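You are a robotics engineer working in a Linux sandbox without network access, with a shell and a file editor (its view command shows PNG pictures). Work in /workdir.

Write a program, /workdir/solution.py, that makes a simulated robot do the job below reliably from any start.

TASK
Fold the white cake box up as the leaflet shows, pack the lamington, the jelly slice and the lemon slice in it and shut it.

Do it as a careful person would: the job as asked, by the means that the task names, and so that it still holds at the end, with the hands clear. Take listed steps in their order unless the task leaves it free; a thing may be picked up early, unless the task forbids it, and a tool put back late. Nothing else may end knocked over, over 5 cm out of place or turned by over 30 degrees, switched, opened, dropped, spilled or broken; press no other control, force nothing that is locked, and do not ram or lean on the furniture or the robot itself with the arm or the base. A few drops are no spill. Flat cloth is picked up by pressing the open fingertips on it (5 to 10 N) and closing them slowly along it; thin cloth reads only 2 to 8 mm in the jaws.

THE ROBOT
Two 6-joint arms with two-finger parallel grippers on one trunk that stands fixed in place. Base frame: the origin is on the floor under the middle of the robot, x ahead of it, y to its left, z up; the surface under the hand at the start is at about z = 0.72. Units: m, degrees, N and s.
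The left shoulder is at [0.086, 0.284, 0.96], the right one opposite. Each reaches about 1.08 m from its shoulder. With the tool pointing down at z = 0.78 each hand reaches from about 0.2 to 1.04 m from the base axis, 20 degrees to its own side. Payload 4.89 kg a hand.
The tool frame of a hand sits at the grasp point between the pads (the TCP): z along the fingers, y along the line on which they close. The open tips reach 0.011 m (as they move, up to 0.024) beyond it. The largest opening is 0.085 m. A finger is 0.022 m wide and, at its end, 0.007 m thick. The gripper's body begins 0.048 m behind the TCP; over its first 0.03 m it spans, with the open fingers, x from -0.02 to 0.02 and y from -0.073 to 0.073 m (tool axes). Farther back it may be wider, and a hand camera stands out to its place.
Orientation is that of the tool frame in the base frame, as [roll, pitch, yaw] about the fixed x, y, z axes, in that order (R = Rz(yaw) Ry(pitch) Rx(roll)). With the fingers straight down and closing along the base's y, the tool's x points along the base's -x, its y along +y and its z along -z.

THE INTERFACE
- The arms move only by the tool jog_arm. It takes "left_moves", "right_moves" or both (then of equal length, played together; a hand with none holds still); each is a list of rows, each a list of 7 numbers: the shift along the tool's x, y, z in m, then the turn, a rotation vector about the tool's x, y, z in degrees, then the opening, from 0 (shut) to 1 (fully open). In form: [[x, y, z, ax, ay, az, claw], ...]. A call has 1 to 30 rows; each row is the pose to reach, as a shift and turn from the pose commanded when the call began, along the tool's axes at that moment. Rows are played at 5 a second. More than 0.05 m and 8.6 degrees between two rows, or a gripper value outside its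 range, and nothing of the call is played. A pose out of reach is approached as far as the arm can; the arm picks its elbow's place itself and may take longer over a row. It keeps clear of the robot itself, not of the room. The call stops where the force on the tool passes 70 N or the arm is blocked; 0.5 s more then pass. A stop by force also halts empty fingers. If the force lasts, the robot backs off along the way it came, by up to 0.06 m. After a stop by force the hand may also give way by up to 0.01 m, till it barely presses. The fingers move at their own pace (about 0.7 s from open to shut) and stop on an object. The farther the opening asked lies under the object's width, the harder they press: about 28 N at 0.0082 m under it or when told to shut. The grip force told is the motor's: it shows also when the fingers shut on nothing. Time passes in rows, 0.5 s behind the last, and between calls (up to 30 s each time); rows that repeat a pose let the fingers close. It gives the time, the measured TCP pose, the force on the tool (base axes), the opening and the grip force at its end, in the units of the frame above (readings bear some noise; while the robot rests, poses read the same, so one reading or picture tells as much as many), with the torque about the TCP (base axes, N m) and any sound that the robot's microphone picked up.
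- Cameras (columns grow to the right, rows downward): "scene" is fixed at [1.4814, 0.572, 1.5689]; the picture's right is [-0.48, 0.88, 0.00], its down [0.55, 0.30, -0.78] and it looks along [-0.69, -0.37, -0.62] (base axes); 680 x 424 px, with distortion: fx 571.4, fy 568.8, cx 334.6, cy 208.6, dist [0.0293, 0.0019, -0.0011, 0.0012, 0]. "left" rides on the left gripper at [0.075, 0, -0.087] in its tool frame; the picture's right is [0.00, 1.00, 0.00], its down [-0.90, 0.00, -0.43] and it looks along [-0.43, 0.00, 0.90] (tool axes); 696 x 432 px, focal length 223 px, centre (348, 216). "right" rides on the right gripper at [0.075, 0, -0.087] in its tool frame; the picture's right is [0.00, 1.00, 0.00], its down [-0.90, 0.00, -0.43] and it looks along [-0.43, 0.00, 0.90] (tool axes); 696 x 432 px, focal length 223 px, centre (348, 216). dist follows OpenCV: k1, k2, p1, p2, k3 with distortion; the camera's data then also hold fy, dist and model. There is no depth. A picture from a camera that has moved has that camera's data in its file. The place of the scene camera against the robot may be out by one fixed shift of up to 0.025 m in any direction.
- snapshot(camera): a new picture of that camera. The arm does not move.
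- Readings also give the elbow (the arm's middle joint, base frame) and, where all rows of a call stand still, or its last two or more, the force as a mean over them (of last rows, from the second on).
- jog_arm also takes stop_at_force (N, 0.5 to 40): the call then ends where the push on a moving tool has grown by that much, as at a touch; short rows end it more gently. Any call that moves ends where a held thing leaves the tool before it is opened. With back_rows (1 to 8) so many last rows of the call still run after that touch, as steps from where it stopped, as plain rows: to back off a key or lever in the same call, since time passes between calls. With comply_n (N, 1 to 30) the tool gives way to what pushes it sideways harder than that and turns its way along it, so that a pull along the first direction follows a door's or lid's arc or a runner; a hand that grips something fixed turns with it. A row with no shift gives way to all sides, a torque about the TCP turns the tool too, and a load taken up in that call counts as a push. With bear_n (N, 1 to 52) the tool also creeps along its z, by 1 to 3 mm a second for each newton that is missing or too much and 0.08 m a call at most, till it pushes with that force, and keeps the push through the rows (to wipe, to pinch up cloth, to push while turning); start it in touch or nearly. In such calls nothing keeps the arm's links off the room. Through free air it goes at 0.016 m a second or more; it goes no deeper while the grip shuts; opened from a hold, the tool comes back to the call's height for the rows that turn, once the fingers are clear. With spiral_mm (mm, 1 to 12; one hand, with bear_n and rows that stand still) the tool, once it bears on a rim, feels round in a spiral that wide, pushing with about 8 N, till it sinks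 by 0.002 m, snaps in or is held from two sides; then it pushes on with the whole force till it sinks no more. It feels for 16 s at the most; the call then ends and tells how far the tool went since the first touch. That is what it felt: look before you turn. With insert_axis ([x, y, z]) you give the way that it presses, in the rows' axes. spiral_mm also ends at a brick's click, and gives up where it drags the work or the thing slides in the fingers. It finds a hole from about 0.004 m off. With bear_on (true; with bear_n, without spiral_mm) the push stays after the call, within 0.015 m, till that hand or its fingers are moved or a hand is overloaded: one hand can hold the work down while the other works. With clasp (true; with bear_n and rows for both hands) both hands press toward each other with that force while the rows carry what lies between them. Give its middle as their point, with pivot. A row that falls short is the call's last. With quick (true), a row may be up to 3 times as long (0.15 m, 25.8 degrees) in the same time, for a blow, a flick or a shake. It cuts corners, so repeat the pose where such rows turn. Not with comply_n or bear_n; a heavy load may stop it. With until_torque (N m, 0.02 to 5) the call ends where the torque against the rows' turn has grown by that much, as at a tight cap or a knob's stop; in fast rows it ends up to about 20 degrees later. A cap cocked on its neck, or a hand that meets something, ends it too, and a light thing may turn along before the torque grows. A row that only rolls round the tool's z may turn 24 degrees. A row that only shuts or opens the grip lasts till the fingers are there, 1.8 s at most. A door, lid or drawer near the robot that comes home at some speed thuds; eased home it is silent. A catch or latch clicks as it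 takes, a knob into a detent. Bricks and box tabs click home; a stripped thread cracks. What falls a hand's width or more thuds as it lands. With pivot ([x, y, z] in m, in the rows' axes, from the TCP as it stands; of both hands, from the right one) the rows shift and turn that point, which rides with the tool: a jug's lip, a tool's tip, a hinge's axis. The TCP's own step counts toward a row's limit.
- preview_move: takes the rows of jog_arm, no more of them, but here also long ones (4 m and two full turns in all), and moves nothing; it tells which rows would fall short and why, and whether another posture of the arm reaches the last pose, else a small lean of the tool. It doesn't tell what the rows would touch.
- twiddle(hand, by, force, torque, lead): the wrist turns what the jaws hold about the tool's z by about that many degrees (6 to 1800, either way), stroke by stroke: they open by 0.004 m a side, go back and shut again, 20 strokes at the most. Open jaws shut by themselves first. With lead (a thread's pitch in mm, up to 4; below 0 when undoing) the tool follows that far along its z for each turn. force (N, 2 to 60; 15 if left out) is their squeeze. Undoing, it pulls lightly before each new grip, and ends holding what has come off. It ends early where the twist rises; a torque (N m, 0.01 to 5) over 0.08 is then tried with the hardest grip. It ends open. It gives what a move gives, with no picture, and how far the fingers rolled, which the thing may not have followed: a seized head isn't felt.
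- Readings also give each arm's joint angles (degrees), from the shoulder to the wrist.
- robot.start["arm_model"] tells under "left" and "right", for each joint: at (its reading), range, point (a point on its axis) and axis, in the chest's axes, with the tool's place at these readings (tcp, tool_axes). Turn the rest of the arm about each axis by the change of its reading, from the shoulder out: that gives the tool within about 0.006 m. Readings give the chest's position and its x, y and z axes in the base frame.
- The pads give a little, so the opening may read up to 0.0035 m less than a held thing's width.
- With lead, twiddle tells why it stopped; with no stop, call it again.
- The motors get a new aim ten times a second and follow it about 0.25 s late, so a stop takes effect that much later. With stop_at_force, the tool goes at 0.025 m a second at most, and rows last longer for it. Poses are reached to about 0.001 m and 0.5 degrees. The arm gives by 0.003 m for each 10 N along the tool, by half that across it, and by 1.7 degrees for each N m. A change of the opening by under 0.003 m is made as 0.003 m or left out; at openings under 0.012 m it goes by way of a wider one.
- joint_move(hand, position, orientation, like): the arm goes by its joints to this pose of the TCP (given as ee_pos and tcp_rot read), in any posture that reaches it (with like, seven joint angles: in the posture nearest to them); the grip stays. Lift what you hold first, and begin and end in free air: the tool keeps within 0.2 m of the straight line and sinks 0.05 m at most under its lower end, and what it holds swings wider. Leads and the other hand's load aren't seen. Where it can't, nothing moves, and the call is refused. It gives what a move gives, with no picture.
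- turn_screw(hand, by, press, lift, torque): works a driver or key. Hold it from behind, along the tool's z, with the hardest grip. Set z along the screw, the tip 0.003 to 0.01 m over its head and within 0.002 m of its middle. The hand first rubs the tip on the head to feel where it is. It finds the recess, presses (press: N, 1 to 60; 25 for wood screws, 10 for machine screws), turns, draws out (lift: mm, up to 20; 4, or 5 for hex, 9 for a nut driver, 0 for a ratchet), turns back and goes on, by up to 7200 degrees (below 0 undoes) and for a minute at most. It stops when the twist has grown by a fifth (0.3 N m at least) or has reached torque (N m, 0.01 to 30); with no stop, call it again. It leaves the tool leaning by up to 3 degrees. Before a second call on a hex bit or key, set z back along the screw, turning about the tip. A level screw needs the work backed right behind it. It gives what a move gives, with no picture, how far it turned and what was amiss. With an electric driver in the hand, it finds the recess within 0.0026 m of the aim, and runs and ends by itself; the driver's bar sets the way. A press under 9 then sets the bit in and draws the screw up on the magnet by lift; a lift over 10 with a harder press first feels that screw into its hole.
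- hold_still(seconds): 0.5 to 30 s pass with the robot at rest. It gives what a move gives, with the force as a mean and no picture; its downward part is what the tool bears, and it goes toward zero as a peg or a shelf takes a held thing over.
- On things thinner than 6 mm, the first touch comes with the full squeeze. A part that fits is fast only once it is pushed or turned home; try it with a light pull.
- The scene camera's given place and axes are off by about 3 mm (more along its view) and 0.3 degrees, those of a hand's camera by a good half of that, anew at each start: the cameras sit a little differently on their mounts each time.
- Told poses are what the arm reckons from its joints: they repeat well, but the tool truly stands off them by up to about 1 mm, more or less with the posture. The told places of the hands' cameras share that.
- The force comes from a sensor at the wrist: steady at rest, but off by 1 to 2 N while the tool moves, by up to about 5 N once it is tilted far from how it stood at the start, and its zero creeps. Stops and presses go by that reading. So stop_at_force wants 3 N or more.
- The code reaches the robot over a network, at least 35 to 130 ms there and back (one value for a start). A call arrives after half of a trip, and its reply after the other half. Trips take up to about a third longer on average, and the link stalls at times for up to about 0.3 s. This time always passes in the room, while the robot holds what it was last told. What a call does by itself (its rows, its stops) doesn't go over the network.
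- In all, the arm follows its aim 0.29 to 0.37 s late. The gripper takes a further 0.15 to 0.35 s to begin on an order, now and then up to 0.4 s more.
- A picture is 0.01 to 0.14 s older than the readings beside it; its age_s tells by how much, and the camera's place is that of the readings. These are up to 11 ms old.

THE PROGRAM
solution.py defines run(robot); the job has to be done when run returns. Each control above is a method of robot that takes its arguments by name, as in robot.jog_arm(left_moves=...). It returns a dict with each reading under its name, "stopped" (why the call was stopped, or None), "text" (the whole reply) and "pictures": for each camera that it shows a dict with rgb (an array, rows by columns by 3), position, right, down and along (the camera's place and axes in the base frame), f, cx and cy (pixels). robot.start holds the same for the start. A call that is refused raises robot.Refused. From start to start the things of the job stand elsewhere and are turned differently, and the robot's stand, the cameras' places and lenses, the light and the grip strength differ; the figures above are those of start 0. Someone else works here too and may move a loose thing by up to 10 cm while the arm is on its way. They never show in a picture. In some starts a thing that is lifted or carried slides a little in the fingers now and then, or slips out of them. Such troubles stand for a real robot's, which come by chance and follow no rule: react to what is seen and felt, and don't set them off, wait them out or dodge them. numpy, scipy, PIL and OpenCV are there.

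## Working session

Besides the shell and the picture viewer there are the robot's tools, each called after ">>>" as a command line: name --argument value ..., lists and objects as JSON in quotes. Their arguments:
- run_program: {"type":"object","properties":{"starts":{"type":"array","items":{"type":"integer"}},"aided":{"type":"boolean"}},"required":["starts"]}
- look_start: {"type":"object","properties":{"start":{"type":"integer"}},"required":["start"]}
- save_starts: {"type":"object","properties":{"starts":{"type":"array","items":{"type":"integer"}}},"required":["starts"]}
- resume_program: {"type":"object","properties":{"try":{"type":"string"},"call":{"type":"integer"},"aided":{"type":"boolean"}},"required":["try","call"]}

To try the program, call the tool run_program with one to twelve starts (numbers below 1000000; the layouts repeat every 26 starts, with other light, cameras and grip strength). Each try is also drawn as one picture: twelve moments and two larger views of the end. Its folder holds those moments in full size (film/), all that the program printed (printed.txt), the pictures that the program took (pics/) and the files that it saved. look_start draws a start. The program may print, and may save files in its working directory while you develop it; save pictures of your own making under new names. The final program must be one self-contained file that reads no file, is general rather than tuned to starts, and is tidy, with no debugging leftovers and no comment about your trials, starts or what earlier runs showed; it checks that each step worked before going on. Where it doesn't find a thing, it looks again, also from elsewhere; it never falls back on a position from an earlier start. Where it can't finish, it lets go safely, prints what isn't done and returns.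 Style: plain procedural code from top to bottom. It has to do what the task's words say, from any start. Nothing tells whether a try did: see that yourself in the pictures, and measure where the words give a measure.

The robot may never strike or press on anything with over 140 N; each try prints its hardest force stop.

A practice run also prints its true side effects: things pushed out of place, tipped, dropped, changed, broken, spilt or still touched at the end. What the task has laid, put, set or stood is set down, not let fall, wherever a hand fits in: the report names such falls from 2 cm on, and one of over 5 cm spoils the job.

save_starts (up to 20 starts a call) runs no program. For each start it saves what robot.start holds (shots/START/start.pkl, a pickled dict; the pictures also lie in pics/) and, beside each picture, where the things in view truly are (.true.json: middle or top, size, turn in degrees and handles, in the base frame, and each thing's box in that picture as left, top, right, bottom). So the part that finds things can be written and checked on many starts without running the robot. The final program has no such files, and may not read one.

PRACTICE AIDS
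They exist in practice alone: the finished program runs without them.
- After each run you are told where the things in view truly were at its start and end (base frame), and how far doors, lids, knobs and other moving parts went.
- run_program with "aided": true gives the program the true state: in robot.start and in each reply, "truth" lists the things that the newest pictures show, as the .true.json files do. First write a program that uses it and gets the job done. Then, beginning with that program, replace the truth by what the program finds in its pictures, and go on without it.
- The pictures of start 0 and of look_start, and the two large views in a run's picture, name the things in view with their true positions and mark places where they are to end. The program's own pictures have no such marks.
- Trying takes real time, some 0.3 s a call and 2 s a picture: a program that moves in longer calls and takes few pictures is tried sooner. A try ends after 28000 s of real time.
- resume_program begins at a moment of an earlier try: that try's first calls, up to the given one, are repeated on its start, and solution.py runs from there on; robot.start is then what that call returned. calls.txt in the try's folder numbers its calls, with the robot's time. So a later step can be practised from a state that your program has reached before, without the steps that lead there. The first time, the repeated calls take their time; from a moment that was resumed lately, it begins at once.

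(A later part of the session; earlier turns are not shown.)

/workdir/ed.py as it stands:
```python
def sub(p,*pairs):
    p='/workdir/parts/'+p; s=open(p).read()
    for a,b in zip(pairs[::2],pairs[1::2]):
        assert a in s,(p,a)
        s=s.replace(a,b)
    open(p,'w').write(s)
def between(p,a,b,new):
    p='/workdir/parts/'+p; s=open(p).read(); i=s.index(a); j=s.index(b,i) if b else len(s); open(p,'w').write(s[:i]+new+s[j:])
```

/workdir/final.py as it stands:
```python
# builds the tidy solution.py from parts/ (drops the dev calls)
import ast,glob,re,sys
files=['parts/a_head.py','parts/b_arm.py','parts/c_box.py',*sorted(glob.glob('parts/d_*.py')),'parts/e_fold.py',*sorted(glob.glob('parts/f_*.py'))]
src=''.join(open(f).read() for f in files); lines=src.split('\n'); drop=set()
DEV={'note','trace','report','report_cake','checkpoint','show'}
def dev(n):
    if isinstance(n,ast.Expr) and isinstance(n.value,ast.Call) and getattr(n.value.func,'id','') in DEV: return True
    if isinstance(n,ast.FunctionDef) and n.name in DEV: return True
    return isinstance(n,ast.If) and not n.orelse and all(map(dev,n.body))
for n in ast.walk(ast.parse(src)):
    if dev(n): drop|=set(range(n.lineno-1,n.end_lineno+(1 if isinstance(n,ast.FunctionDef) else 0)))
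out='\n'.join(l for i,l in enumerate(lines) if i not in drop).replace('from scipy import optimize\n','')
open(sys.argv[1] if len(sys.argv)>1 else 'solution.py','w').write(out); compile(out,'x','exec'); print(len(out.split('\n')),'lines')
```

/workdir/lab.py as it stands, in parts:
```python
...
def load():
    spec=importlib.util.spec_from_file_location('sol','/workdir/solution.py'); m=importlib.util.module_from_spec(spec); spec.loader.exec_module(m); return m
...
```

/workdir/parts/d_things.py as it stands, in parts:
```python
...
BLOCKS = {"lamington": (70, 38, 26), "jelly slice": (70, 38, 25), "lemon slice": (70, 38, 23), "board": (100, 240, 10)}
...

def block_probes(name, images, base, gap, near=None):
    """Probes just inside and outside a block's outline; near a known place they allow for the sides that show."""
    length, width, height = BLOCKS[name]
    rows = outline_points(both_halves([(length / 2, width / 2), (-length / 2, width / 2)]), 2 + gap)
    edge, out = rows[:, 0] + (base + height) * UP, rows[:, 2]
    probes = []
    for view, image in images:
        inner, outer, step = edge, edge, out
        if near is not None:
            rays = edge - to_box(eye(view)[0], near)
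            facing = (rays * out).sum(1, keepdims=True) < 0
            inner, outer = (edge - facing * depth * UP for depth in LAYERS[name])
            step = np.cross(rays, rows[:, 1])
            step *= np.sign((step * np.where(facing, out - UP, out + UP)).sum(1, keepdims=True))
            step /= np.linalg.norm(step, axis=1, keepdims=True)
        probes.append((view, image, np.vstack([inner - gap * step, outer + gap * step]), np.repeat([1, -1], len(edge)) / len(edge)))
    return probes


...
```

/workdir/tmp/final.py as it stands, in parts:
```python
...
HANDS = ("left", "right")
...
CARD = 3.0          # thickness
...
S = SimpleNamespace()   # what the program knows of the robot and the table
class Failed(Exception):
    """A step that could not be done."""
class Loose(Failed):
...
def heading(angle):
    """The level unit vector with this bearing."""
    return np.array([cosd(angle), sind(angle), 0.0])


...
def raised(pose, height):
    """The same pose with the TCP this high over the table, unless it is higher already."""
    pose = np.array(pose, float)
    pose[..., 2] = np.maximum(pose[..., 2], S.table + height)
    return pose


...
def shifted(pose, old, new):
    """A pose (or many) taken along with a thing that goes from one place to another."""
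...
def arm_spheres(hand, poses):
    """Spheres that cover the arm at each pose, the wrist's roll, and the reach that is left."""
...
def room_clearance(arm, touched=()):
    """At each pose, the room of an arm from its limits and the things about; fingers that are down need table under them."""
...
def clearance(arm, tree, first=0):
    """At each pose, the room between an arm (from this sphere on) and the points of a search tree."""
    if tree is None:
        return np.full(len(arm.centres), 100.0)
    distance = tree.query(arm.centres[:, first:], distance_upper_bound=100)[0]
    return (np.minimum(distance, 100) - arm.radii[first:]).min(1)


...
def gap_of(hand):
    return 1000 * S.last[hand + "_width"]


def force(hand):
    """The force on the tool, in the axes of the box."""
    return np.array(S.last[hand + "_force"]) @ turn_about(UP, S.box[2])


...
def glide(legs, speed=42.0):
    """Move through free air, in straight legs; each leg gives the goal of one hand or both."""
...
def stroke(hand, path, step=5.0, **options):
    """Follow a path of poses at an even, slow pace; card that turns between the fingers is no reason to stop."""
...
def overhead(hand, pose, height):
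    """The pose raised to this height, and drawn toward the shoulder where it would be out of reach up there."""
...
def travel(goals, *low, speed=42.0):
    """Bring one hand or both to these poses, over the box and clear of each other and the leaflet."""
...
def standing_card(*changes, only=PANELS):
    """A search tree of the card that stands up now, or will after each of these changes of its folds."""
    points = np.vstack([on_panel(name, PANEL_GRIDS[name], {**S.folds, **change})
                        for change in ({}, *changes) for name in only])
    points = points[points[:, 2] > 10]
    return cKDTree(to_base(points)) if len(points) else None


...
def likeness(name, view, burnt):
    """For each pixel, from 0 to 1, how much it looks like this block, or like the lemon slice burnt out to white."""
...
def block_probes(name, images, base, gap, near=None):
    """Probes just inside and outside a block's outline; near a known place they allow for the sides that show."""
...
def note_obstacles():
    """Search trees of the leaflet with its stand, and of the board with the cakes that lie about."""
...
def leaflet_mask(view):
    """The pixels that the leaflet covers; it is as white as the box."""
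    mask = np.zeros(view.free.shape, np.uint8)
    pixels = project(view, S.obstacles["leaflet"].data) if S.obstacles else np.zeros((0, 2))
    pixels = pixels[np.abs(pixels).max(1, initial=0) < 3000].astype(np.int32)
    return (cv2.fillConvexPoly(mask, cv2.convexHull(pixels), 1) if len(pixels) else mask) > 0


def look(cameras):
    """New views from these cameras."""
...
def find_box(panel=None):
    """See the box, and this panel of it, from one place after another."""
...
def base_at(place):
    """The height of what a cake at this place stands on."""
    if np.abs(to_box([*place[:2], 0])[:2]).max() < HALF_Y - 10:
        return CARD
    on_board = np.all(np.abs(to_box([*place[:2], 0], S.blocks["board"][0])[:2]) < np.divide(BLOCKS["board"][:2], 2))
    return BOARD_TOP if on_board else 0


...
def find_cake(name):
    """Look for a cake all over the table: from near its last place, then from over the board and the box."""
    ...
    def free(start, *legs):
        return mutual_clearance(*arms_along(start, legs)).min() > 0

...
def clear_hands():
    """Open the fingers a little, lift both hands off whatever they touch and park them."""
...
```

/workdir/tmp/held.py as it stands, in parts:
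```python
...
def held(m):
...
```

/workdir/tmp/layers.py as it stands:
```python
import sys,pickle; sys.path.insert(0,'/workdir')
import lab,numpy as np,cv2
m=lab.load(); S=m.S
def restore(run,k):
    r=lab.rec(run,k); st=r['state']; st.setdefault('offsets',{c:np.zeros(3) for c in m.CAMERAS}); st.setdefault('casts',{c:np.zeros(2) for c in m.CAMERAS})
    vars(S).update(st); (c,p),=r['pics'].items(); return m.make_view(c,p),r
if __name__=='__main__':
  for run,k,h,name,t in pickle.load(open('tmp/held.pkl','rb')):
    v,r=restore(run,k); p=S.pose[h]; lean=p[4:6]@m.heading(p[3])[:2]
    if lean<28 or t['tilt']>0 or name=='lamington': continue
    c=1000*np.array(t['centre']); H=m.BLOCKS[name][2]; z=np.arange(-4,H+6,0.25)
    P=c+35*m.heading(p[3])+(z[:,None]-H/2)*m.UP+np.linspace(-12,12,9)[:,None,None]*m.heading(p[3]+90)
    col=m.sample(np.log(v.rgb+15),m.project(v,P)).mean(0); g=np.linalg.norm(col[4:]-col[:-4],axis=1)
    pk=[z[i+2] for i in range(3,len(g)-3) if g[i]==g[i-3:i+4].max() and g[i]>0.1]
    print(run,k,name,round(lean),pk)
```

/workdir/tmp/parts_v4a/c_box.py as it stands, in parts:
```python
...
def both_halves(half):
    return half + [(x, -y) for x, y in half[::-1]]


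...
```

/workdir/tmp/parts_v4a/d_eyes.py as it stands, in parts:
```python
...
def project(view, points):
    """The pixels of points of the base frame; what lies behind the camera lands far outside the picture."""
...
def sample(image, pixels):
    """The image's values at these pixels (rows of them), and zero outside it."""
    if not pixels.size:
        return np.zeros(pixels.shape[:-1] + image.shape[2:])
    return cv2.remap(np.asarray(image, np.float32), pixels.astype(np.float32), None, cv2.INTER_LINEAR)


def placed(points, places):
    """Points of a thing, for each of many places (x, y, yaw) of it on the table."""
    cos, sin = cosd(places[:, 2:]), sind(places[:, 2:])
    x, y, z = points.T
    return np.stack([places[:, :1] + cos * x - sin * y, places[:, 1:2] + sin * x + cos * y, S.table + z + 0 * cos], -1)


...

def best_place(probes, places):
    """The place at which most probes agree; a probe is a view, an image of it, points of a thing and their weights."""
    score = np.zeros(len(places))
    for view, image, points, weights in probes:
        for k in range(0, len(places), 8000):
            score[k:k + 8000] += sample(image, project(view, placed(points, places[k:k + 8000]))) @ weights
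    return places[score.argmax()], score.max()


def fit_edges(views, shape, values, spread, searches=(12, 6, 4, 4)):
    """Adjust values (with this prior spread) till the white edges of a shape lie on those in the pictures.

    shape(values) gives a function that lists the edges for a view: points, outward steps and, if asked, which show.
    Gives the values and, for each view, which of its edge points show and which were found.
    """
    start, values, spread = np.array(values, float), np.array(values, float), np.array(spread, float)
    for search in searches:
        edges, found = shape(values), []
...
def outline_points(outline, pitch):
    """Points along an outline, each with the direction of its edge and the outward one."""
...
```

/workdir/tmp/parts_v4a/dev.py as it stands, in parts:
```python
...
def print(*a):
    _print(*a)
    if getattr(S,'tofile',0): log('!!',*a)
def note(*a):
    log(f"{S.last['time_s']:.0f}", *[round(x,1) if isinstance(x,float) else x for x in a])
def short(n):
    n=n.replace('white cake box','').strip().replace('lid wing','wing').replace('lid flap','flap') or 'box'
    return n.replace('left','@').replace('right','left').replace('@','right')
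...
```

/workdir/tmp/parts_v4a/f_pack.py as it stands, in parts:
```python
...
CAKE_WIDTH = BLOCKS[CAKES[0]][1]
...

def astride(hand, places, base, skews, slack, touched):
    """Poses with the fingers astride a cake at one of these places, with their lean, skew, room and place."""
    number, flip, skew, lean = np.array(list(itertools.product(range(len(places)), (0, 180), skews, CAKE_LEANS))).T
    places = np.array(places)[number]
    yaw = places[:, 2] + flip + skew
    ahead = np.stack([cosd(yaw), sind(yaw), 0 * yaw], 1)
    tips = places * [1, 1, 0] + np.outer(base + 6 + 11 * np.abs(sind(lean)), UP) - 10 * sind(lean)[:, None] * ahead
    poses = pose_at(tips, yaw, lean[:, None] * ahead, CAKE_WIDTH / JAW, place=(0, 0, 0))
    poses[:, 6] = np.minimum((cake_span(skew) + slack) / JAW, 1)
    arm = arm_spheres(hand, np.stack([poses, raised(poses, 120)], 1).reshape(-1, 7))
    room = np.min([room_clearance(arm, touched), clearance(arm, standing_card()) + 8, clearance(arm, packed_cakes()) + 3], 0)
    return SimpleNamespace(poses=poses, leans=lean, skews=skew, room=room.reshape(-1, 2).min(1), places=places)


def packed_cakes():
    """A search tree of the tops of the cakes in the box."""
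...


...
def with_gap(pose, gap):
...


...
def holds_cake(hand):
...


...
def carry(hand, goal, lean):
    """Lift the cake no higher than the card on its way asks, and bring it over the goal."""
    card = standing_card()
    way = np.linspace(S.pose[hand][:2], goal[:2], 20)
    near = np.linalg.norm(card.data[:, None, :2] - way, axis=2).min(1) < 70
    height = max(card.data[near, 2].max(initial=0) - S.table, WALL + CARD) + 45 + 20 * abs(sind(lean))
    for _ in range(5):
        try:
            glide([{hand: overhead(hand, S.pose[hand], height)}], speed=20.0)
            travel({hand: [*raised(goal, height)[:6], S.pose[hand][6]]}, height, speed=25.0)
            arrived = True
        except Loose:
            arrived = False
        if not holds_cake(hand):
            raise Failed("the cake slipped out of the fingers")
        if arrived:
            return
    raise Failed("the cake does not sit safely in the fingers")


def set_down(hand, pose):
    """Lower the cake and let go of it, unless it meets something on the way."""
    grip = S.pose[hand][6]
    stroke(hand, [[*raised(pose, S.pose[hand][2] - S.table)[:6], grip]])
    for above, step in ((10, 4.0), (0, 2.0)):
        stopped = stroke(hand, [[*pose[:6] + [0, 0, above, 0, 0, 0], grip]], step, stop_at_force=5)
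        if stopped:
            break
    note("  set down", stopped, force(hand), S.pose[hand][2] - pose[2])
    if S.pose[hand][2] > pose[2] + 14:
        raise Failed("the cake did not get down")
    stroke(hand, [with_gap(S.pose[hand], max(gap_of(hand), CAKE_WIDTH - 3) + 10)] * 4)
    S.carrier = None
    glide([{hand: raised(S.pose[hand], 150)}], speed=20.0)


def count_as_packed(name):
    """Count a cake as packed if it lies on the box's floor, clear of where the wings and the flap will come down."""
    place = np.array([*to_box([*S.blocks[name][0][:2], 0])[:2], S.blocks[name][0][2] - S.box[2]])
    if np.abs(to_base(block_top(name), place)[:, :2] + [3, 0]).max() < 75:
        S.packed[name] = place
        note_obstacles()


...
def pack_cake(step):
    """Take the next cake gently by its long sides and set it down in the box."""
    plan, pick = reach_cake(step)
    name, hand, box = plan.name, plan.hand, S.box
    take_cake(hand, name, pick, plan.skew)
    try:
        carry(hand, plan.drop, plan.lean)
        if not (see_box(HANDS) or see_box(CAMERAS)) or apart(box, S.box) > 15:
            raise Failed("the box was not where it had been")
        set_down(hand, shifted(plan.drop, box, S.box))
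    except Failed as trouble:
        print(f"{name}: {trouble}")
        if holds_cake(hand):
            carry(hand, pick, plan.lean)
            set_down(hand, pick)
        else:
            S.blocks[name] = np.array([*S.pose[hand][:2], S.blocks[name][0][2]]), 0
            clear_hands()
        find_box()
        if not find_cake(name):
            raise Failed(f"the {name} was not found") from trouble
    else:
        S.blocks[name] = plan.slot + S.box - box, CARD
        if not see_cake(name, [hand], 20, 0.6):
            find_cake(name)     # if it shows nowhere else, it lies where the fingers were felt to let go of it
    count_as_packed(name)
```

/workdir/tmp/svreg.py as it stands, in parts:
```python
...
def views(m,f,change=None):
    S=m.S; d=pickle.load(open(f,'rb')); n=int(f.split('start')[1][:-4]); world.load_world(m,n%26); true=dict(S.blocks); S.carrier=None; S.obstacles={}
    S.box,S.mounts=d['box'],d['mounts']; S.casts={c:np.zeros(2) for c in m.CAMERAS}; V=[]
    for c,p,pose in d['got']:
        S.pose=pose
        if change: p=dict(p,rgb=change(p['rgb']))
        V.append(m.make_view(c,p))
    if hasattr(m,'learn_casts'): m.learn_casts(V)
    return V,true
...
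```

```bash
cd /workdir && python3 - <<'EOF'
from ed import *
between('d_eyes.py','def best_place(','def fit_edges(','''def agreement(probes, places):
    """How well the probes agree at each place; a probe is a view, an image of it, points of a thing and their weights."""
    score = np.zeros(len(places))
    for view, image, points, weights in probes:
        for k in range(0, len(places), 8000):
            score[k:k + 8000] += sample(image, project(view, placed(points, places[k:k + 8000]))) @ weights
    return score


def best_place(probes, places):
    score = agreement(probes, places)
    return places[score.argmax()], score.max()


''')
sub('f_pack.py','''def astride(hand,''','''def descent_room(hand, poses, touched=()):
    """The room of an arm that comes straight down to each of these poses."""
    arm = arm_spheres(hand, np.stack([poses, raised(poses, 120)], 1).reshape(-1, 7))
    room = np.min([room_clearance(arm, touched), clearance(arm, standing_card()) + 8, clearance(arm, packed_cakes()) + 3], 0)
    return room.reshape(-1, 2).min(1)


def astride(hand,''','''    arm = arm_spheres(hand, np.stack([poses, raised(poses, 120)], 1).reshape(-1, 7))
    room = np.min([room_clearance(arm, touched), clearance(arm, standing_card()) + 8, clearance(arm, packed_cakes()) + 3], 0)
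    return SimpleNamespace(poses=poses, leans=lean, skews=skew, room=room.reshape(-1, 2).min(1), places=places)
''','''    return SimpleNamespace(poses=poses, leans=lean, skews=skew, room=descent_room(hand, poses, touched), places=places)
''','''            travel({hand: [*raised(goal, height)[:6], S.pose[hand][6]]}, height, speed=25.0)
''','''            travel({hand: overhead(hand, [*goal[:6], S.pose[hand][6]], height)}, height, speed=25.0)
''')
between('f_pack.py','def set_down(','def count_as_packed(','''def cake_slip(plan):
    """How far the carried cake is seen to sit off its place in the fingers, along its length; it may hang lower too."""
    views = look(HANDS)
    views[HANDS.index(plan.hand)].free[:] = True
    images = [(view, likeness(plan.name, view, False)) for view in views]
    x, y, rise = (S.pose[plan.hand] - plan.drop)[:3]
    place, slips = plan.slot + [x, y, 0], np.arange(-24, 25)
    places = place + np.outer(slips, heading(place[2]))
    scores = [agreement(block_probes(plan.name, images, CARD + rise - sag, 2.5, place), places) - 0.004 * np.hypot(slips, sag)
              for sag in np.arange(-6, 16, 1.5)]
    report_slip(views, plan, places[np.max(scores, 0).argmax()], place, np.max(scores))
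    return slips[np.max(scores, 0).argmax()] * heading(place[2])


def allowing_for(slip, hand, drop):
    """The pose for setting a cake down, less its slip in the fingers, or less nearly all of it where room is short."""
    shares = np.linspace(1, 1 - 5 / max(np.linalg.norm(slip), 5), 6)
    poses = drop - np.outer(shares, [*slip, 0, 0, 0, 0])
    room = descent_room(hand, poses).clip(max=0)
    if room.max() < -4:
        raise Failed("the cake sits too far off in the fingers")
    return poses[room.argmax()]


def lower(hand, pose):
    """Lower the cake to this pose, or till it meets something; tell whether it got down."""
    for above, step in ((70, 4.0), (10, 4.0), (0, 2.0)):
        stopped = stroke(hand, [[*pose[:6] + [0, 0, above, 0, 0, 0], S.pose[hand][6]]], step, stop_at_force=5)
        if stopped:
            break
    note("  set down", stopped, force(hand), S.pose[hand][2] - pose[2])
    return S.pose[hand][2] < pose[2] + 14


def release(hand):
    stroke(hand, [with_gap(S.pose[hand], max(gap_of(hand), CAKE_WIDTH - 3) + 10)] * 4)
    S.carrier = None
    glide([{hand: raised(S.pose[hand], 150)}], speed=20.0)


def put_back(hand, pick, lean):
    """Take a cake back to where it lay or, if that way is barred, down on what is under it."""
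    try:
        carry(hand, pick, lean)
    except Failed as trouble:
        print(trouble)
        pick = np.array([*S.pose[hand][:2], S.table + base_at(S.pose[hand]) + 30, *S.pose[hand][3:]])
    if holds_cake(hand):
        lower(hand, pick)


''')
between('f_pack.py','''        set_down(hand, shifted(plan.drop, box, S.box))
''','''        find_box()
        if not find_cake(name):''','''        if not lower(hand, allowing_for(cake_slip(plan), hand, shifted(plan.drop, box, S.box))):
            raise Failed("the cake did not get down")
        release(hand)
    except Failed as trouble:
        print(f"{name}: {trouble}")
        if holds_cake(hand):
            put_back(hand, pick, plan.lean)
        S.blocks[name] = np.array([*S.pose[hand][:2], S.blocks[name][0][2]]), base_at(S.pose[hand])
        clear_hands()
''')
EOF
cat parts/dev_truth.py; grep -n "report" final.py; sed -n '/^def pack_cake/,$p' parts/f_pack.py
```

```text
class Spy:
    """dev: keeps the truth of every reply"""
    def __init__(s,r): s.r=r; s.start=r.start; s.Refused=r.Refused
    def __getattr__(s,k):
        f=getattr(s.r,k)
        def g(**a): S.calls+=1; return f(**a)
        return g
    def snapshot(s,camera):
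        S.calls+=1
        r=s.r.snapshot(camera=camera); trace(r); p=dict(r['pictures'][camera]); p['rgb']=cv2.imencode('.png',p['rgb'])[1]
        S.kept=getattr(S,'kept',0)+1
        pickle.dump(dict(tag='look',time=S.last['time_s'],pics={camera:p},truth={camera:r.get('truth',[])},T=dict(S.T),state=state()),open(f'keep{S.kept:03d}.pkl','wb'))
        return r
def state(): return pickle.loads(pickle.dumps({k:v for k,v in vars(S).items() if k not in('robot','last','T','fresh','obstacles')}))
def ab(k): return ''.join(w[0] for w in k.split()).upper() if ' ' in k else k
def report(views,panel,reach,share,count):
    s=f"  see#{S.kept} {''.join(v.camera[0] for v in views)} {panel or ''} {'SEARCH' if reach else ''} {share:.2f}/{count}"
    if 'box' in S.T:
        b=truth_box(); d=to_box([b[0],b[1],0]); s+=f" err({d[0]:.1f},{d[1]:.1f},{wrap(b[2]-S.box[2]):.1f}){'' if 'box' in S.fresh else '?'} "
        s+=' '.join(f"{ab(k)}={S.folds.get(k,0):.0f}/{v['now']:.0f}" for k,v in sorted(S.T.items()) if 'now' in v and k in S.fresh and (k==panel or abs(v['now']-S.folds.get(k,0))>3))
    note(s)
def report_cake(views,name,place,base,score):
    s=f"  see#{S.kept} {name} {place} base {base} score {score:.2f}"
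    if name in S.T: t=S.T[name]; s+=f" err {np.r_[1000*np.array(t['centre'][:2])-place[:2],(t['yaw']-place[2]+90)%180-90]} z {t['foot_top_z']} tilt {t['tilt']}{'' if name in S.fresh else '?'}"
    note(s)
_begin=begin
def begin(robot):
    S.tofile=not getattr(S,"nock",0); S.calls=0; S.T={}; S.fresh=set(); _begin(Spy(robot)); trace(robot.start)
_truth_folds=truth_folds
def truth_folds(): return _truth_folds() if 'box' in S.T else ''
def checkpoint(name):
    note('CHECKPOINT',name,S.calls)
    if not getattr(S,'nock',0): pickle.dump((state(),S.T,{k:v for k,v in S.last.items() if k not in('pictures','truth')}),open(f'ck{S.calls:03d}.pkl','wb'))
def resume(robot,blob):
    import base64,zlib
    st,T,last=pickle.loads(zlib.decompress(base64.b64decode(blob))); vars(S).update(st); S.T=T; S.fresh=set(); S.tofile=1; S.last=last; S.robot=Spy(robot); note_obstacles()
    global begin,survey,calibrate_close
    begin=lambda r:None; survey=lambda:None; calibrate_close=lambda v:True
5:DEV={'note','trace','report','report_cake','checkpoint','show'}
def pack_cake(step):
    """Take the next cake gently by its long sides and set it down in the box."""
    plan, pick = reach_cake(step)
    name, hand, box = plan.name, plan.hand, S.box
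    take_cake(hand, name, pick, plan.skew)
    try:
        carry(hand, plan.drop, plan.lean)
        if not (see_box(HANDS) or see_box(CAMERAS)) or apart(box, S.box) > 15:
            raise Failed("the box was not where it had been")
        if not lower(hand, allowing_for(cake_slip(plan), hand, shifted(plan.drop, box, S.box))):
            raise Failed("the cake did not get down")
        release(hand)
    except Failed as trouble:
        print(f"{name}: {trouble}")
        if holds_cake(hand):
            put_back(hand, pick, plan.lean)
        S.blocks[name] = np.array([*S.pose[hand][:2], S.blocks[name][0][2]]), base_at(S.pose[hand])
        clear_hands()
        find_box()
        if not find_cake(name):
            raise Failed(f"the {name} was not found") from trouble
    else:
        S.blocks[name] = plan.slot + S.box - box, CARD
        if not see_cake(name, [hand], 20, 0.6):
            find_cake(name)     # if it shows nowhere else, it lies where the fingers were felt to let go of it
    count_as_packed(name)
```

```bash
cd /workdir && python3 - <<'EOF'
from ed import *
sub('dev_truth.py','_begin=begin','''def report_slip(views,plan,found,place,score):
    ah=heading(place[2]); s=f"  slip#{S.kept} {(found-place)@ah:.1f} score {score:.2f}"
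    if plan.name in S.T: t=S.T[plan.name]; s+=f" true {(1000*np.array(t['centre'][:2])-place[:2])@ah[:2]:.1f} tilt {t['tilt']}{'' if plan.name in S.fresh else '?'}"
    S.slip_found=found; note(s)
_begin=begin''')
s=open('final.py').read().replace("'report_cake',","'report_cake','report_slip',"); open('final.py','w').write(s)
EOF
sh res.sh
cat > tmp/ef4.py <<'EOF'
import sys,pickle; sys.path.insert(0,'/workdir'); sys.path.insert(0,'/workdir/tmp')
import lab,numpy as np
from layers import m,S,restore
from types import SimpleNamespace
m.note=lambda *a:None
E=[];N=[]
for r,k,h,name,t in pickle.load(open('tmp/held.pkl','rb')):
    v,rec=restore(r,k); v2,_=restore(r,k+(1 if h=='left' else -1)); vars(S).update(rec['state']); S.T={}; S.kept=0
    S.obstacles={}; m.note_obstacles()
    vs=[v,v2] if h=='left' else [v2,v]
    for x in vs: x.free&=~m.leaflet_mask(x)
    m.look=lambda c:vs
    pose=S.pose[h]; ah=m.heading(pose[3]); lean=pose[4:6]@ah[:2]
    d=m.astride(h,[np.array([600,0,pose[3]])],m.CARD+1,(0,),7,()); j=np.abs(d.leans-lean)[:17].argmin()
    plan=SimpleNamespace(hand=h,name=name,drop=d.poses[j],slot=d.places[j])
    slip=m.cake_slip(plan); e=(1000*np.array(t['centre'][:2])-S.slip_found[:2])@ah[:2]; E.append((e,slip@ah)); N.append(name)
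    if abs(e)>3.5 or abs(slip@ah)>5: print(r,k,name,round(lean),'slip',round(slip@ah,1),'err',round(e,1),t['tilt'])
E=np.array(E); N=np.array(N)
for n in m.CAKES: F=E[N==n]; print(n,len(F),'err mean',F[:,0].mean().round(1),'rms',np.sqrt((F[:,0]**2).mean()).round(1),'max',np.abs(F[:,0]).max().round(1),'true slip rms',np.sqrt((F.sum(1)**2).mean()).round(1))
EOF
time python3 tmp/ef4.py
```

```text
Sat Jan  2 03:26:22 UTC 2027
043_start27 74 lamington 42 slip -5.0 err -0.2 0
043_start29 65 lamington 36 slip -9.0 err 1.6 0
043_start39 75 lemon slice 0 slip -6.0 err 8.4 0
045_start42 64 lamington 0 slip -5.0 err 3.4 1
045_start42 68 jelly slice 12 slip -10.0 err 9.2 0
045_start47 66 lamington 0 slip -6.0 err 2.6 0
045_start50 70 jelly slice 30 slip -8.0 err 4.4 1
045_start64 64 lamington 12 slip -4.0 err 3.6 0
046_start55 90 jelly slice 48 slip -11.0 err 3.3 0
046_start55 97 jelly slice 48 slip -11.0 err 3.1 0
046_start71 80 lamington 0 slip -6.0 err 5.5 1
046_start72 90 lamington 24 slip -8.0 err 0.2 0
046_start72 94 jelly slice 12 slip -7.0 err 5.9 0
056_start124 65 lamington 18 slip -7.0 err 3.4 0
056_start133 69 jelly slice 48 slip -23.0 err 9.9 0
056_start133 75 jelly slice 48 slip -9.0 err 0.9 0
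056_start133 82 lemon slice -30 slip 13.0 err 1.3 13
lamington 28 err mean 0.9 rms 2.1 max 5.5 true slip rms 2.8
jelly slice 30 err mean 1.4 rms 3.2 max 9.9 true slip rms 3.9
lemon slice 25 err mean 0.1 rms 2.0 max 8.4 true slip rms 3.1
real	0m6.644s
user	0m6.336s
sys	0m0.491s
```

```bash
cd /workdir && python3 - <<'EOF'
s=open('tmp/ef4.py').read()
s=s.replace("E=[];N=[]","""P=SimpleNamespace(**eval('dict(narrow=1,gaps=(2.5,),prior=0.004,extra=0.3)')); vars(P).update(eval(f'dict({sys.argv[1]})'))
def cake_slip(plan):
    views = m.look(m.HANDS)
    views[m.HANDS.index(plan.hand)].free[:] = True
    images = [(view, m.likeness(plan.name, view, False)) for view in views]
    x, y, rise = (S.pose[plan.hand] - plan.drop)[:3]
    place, slips = plan.slot + [x, y, 0], np.arange(-24, 25)
    places = place + np.outer(slips, m.heading(place[2]))
    k=(85*S.pose[plan.hand][6]+P.extra)/38 if P.narrow else 1
    scores = [m.agreement([(v,i,p*[1,k,1],w) for g in P.gaps for v,i,p,w in m.block_probes(plan.name, images, m.CARD + rise - sag, g, place)], places)/len(P.gaps) - P.prior * np.hypot(slips, sag)
              for sag in np.arange(-6, 16, 1.5)]
    S.slip_found=places[np.max(scores, 0).argmax()]
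    return slips[np.max(scores, 0).argmax()] * m.heading(place[2])
m.cake_slip=cake_slip
E=[];N=[]""").replace("if abs(e)>3.5 or abs(slip@ah)>5:","if abs(e)>4.5:")
open('tmp/ef5.py','w').write(s)
EOF
for a in "narrow=1" "narrow=1,gaps=(2,)" "narrow=1,gaps=(1.5,3)" "narrow=0,gaps=(4,)" "narrow=0,gaps=(2.5,5)" "narrow=1,gaps=(2,),prior=0.007"; do echo $a; python3 tmp/ef5.py "$a"; done
```

```text
narrow=1
046_start55 90 jelly slice 48 slip 0.0 err -7.7 0
046_start55 97 jelly slice 48 slip -3.0 err -4.9 0
056_start133 75 jelly slice 48 slip 0.0 err -8.1 0
lamington 28 err mean -0.0 rms 1.4 max 3.6 true slip rms 2.8
jelly slice 30 err mean -0.8 rms 2.5 max 8.1 true slip rms 3.9
lemon slice 25 err mean -0.6 rms 1.3 max 3.4 true slip rms 3.1
narrow=1,gaps=(2,)
056_start133 75 jelly slice 48 slip -2.0 err -6.1 0
lamington 28 err mean 0.4 rms 1.5 max 3.4 true slip rms 2.8
jelly slice 30 err mean -0.5 rms 1.9 max 6.1 true slip rms 3.9
lemon slice 25 err mean -0.4 rms 1.4 max 4.4 true slip rms 3.1
narrow=1,gaps=(1.5,3)
lamington 28 err mean 0.4 rms 1.6 max 3.4 true slip rms 2.8
jelly slice 30 err mean -0.0 rms 1.6 max 4.1 true slip rms 3.9
lemon slice 25 err mean -0.3 rms 1.2 max 3.4 true slip rms 3.1
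narrow=0,gaps=(4,)
045_start70 74 lemon slice 0 slip -5.0 err 6.5 0
046_start72 94 jelly slice 12 slip -6.0 err 4.9 0
056_start124 65 lamington 18 slip -13.0 err 9.4 0
056_start133 69 jelly slice 48 slip -6.0 err -7.1 0
lamington 28 err mean 0.0 rms 2.4 max 9.4 true slip rms 2.8
jelly slice 30 err mean -0.7 rms 2.6 max 7.1 true slip rms 3.9
lemon slice 25 err mean -0.6 rms 2.5 max 6.5 true slip rms 3.1
narrow=0,gaps=(2.5,5)
043_start39 75 lemon slice 0 slip -4.0 err 6.4 0
045_start64 64 lamington 12 slip -5.0 err 4.6 0
lamington 28 err mean 0.8 rms 2.1 max 4.6 true slip rms 2.8
jelly slice 30 err mean 0.2 rms 1.1 max 2.3 true slip rms 3.9
lemon slice 25 err mean 0.2 rms 1.9 max 6.4 true slip rms 3.1
narrow=1,gaps=(2,),prior=0.007
056_start133 69 jelly slice 48 slip -4.0 err -9.1 0
056_start133 75 jelly slice 48 slip -2.0 err -6.1 0
lamington 28 err mean 0.3 rms 1.5 max 3.4 true slip rms 2.8
jelly slice 30 err mean -1.0 rms 2.5 max 9.1 true slip rms 3.9
lemon slice 25 err mean -0.3 rms 1.1 max 2.8 true slip rms 3.1
```

```bash
cd /workdir && for a in "narrow=1,gaps=(2,4)" "narrow=1,gaps=(1.5,3,5)" "narrow=1,gaps=(1.5,3.5)" "narrow=1,gaps=(1.5,3),extra=1"  "narrow=1,gaps=(1.5,3),extra=-0.5"; do echo $a; python3 tmp/ef5.py "$a"; done
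```

```text
narrow=1,gaps=(2,4)
046_start55 90 jelly slice 48 slip 0.0 err -7.7 0
046_start55 97 jelly slice 48 slip -1.0 err -6.9 0
056_start133 75 jelly slice 48 slip 0.0 err -8.1 0
lamington 28 err mean 0.4 rms 1.7 max 3.6 true slip rms 2.8
jelly slice 30 err mean -1.2 rms 2.7 max 8.1 true slip rms 3.9
lemon slice 25 err mean -0.7 rms 1.4 max 2.8 true slip rms 3.1
narrow=1,gaps=(1.5,3,5)
046_start55 90 jelly slice 48 slip 2.0 err -9.7 0
056_start133 69 jelly slice 48 slip -8.0 err -5.1 0
056_start133 75 jelly slice 48 slip -3.0 err -5.1 0
lamington 28 err mean 0.4 rms 1.6 max 3.4 true slip rms 2.8
jelly slice 30 err mean -0.8 rms 2.4 max 9.7 true slip rms 3.9
lemon slice 25 err mean -0.2 rms 1.1 max 3.4 true slip rms 3.1
narrow=1,gaps=(1.5,3.5)
056_start133 69 jelly slice 48 slip -4.0 err -9.1 0
056_start133 75 jelly slice 48 slip 0.0 err -8.1 0
lamington 28 err mean 0.5 rms 1.6 max 3.6 true slip rms 2.8
jelly slice 30 err mean -0.6 rms 2.5 max 9.1 true slip rms 3.9
lemon slice 25 err mean -0.3 rms 1.1 max 2.5 true slip rms 3.1
narrow=1,gaps=(1.5,3),extra=1
lamington 28 err mean 0.5 rms 1.7 max 3.6 true slip rms 2.8
jelly slice 30 err mean 0.3 rms 1.5 max 3.9 true slip rms 3.9
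lemon slice 25 err mean -0.1 rms 1.1 max 4.4 true slip rms 3.1
narrow=1,gaps=(1.5,3),extra=-0.5
056_start133 69 jelly slice 48 slip -8.0 err -5.1 0
lamington 28 err mean 0.4 rms 1.6 max 3.4 true slip rms 2.8
jelly slice 30 err mean -0.4 rms 1.6 max 5.1 true slip rms 3.9
lemon slice 25 err mean -0.5 rms 1.2 max 2.5 true slip rms 3.1
```

```bash
cd /workdir && python3 - <<'EOF'
from ed import *
sub('d_things.py','def block_probes(name, images, base, gap, near=None):','def block_probes(name, images, base, gap, near=None, squeeze=0.0):',
'''    length, width, height = BLOCKS[name]
    rows = outline_points(both_halves([(length / 2, width / 2), (-length / 2, width / 2)]), 2 + gap)
''','''    length, width, height = np.subtract(BLOCKS[name], (0, squeeze, 0))
    rows = outline_points(both_halves([(length / 2, width / 2), (-length / 2, width / 2)]), 2 + gap)
''')
between('f_pack.py','''    places = place + np.outer(slips''','def allowing_for(','''    places, squeeze, scores = place + np.outer(slips, heading(place[2])), CAKE_WIDTH - gap_of(plan.hand), []
    for sag in np.arange(-6, 16, 1.5):
        probes = [probe for gap in (1.5, 3) for probe in block_probes(plan.name, images, CARD + rise - sag, gap, place, squeeze)]
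        scores.append(agreement(probes, places) - 0.008 * np.hypot(slips, sag))
    report_slip(views, plan, places[np.max(scores, 0).argmax()], place, np.max(scores))
    return slips[np.max(scores, 0).argmax()] * heading(place[2])


''')
EOF
sh res.sh; sed -i 's/    m.look=lambda c:vs/    m.look=lambda c:vs; S.last={h+"_width":(85*S.pose[h][6]+0.6)\/1000}/' tmp/ef4.py; python3 tmp/ef4.py | tail -12; python3 tmp/svreg.py 2>&1 | tail -12
```

```text
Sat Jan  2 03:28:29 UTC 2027
043_start29 65 lamington 36 slip -7.0 err -0.4 0
043_start39 75 lemon slice 0 slip -2.0 err 4.4 0
045_start50 70 jelly slice 30 slip -7.0 err 3.4 1
046_start55 90 jelly slice 48 slip -7.0 err -0.7 0
046_start55 97 jelly slice 48 slip -7.0 err -0.9 0
046_start72 90 lamington 24 slip -8.0 err 0.2 0
056_start124 65 lamington 18 slip -7.0 err 3.4 0
056_start133 69 jelly slice 48 slip -17.0 err 3.9 0
056_start133 82 lemon slice -30 slip 14.0 err 0.3 13
lamington 28 err mean 0.5 rms 1.6 max 3.4 true slip rms 2.8
jelly slice 30 err mean 0.1 rms 1.5 max 3.9 true slip rms 3.9
lemon slice 25 err mean -0.2 rms 1.2 max 4.4 true slip rms 3.1

The above exception was the direct cause of the following exception:

Traceback (most recent call last):
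  File "/workdir/tmp/svreg.py", line 27, in <module>
    R=Pool(2).map(one,fs); A=np.array([r[1] for r in R]); E=np.array([r[2] for r in R])
AttributeError: 'types.SimpleNamespace' object has no attribute 'offsets'
```

```bash
cd /workdir && timeout 550 python3 tmp/ds4.py 2>&1 | tail -14
```

```text
"""

The above exception was the direct cause of the following exception:

Traceback (most recent call last):
  File "/workdir/tmp/ds4.py", line 26, in <module>
    R=sum(Pool(2).map(one,runs),[])
          ~~~~~~~~~~~^^^^^^^^^^
AttributeError: 'types.SimpleNamespace' object has no attribute 'offsets'
```

```bash
cd /workdir && sed -i "s/S.carrier=None; S.obstacles={}$/S.carrier=None; S.obstacles={}; S.offsets={c:np.zeros(3) for c in m.CAMERAS}/" tmp/svreg.py && cp tmp/svreg_last.pkl tmp/svreg_prev.pkl; grep -n "def restore" -A8 lab.py; timeout 500 python3 tmp/svreg.py 2>&1 | tail -12; python3 - <<'EOF'
import pickle,numpy as np
R=pickle.load(open('/workdir/tmp/svreg_prev.pkl','rb')); A=np.array([r[1] for r in R]); E=np.array([r[2] for r in R]); print(len(R),np.percentile(A,[0,10,50],axis=0).round(2).T.tolist(),np.percentile(E,[50,90,100],axis=0).round(1).T.tolist())
EOF
```

```text
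42:def restore(m,run,*ks):
43-    """state as at picture ks[0]; views of pictures ks"""
44-    S=m.S; R=[rec(run,k) for k in ks]; vars(S).update(R[0]['state']); S.T=R[-1]['T']; S.last={'time_s':R[0]['time']}; S.kept=ks[-1]
45-    S.fresh={m.short(t['name']) for r in R for T in r['truth'].values() for t in T}; S.obstacles={}
46-    if hasattr(S,'blocks'): m.note_obstacles()
47-    pics={c:p for r in R for c,p in r['pics'].items()}
48-    class Rb:
49-        def snapshot(s,camera): return {'pictures':pics}
50-    S.robot=Rb()
score min/10/50 [[0.86, 0.92, 1.0], [0.95, 0.99, 1.0], [1.0, 1.0, 1.0], [1.0, 1.0, 1.0]]
err 50/90/max [[1.8, 2.6, 3.9], [1.1, 2.1, 3.2], [1.4, 2.9, 3.6]]
16 [[0.86, 0.91, 1.0], [0.59, 0.76, 0.97], [1.0, 1.0, 1.0], [1.0, 1.0, 1.0]] [[3.1, 6.1, 6.7], [1.0, 2.1, 2.7], [2.7, 4.2, 5.1]]
```

```bash
cd /workdir && timeout 560 python3 tmp/ds4.py 2>&1 | tail -14 | cut -c1-330
```

```text
lamington 10 28 score [0.97 1.   1.  ] err [1.45 2.28 3.99] yaw [0.5 1.5] false [0.02 0.02 0.03]
     []
lamington 3 62 score [0.65 0.86 0.98] err [1.28 2.47 3.23] yaw [0.5 4.5] false [0.13 0.14 0.17]
     [('043_start29', 74, 0.65, 1.3)]
jelly slice 10 39 score [0.85 0.91 1.  ] err [1.33 2.58 3.3 ] yaw [0.5 1.5] false [0.25 0.26 0.26]
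     []
jelly slice 3 37 score [0.67 0.82 1.  ] err [1.05 2.53 4.61] yaw [0.5 2.5] false [0.16 0.22 0.24]
     [('045_start70', 73, 0.67, 0.8)]
lemon slice 10 75 score [0.91 0.99 1.  ] err [1.16 3.21 3.87] yaw [0.5 1.5] false [0.18 0.19 0.29]
     []
lemon slice 3 29 score [0.92 0.96 1.  ] err [1.42 3.24 4.15] yaw [0.5 2.5] false [0.   0.01 0.06]
     []
```

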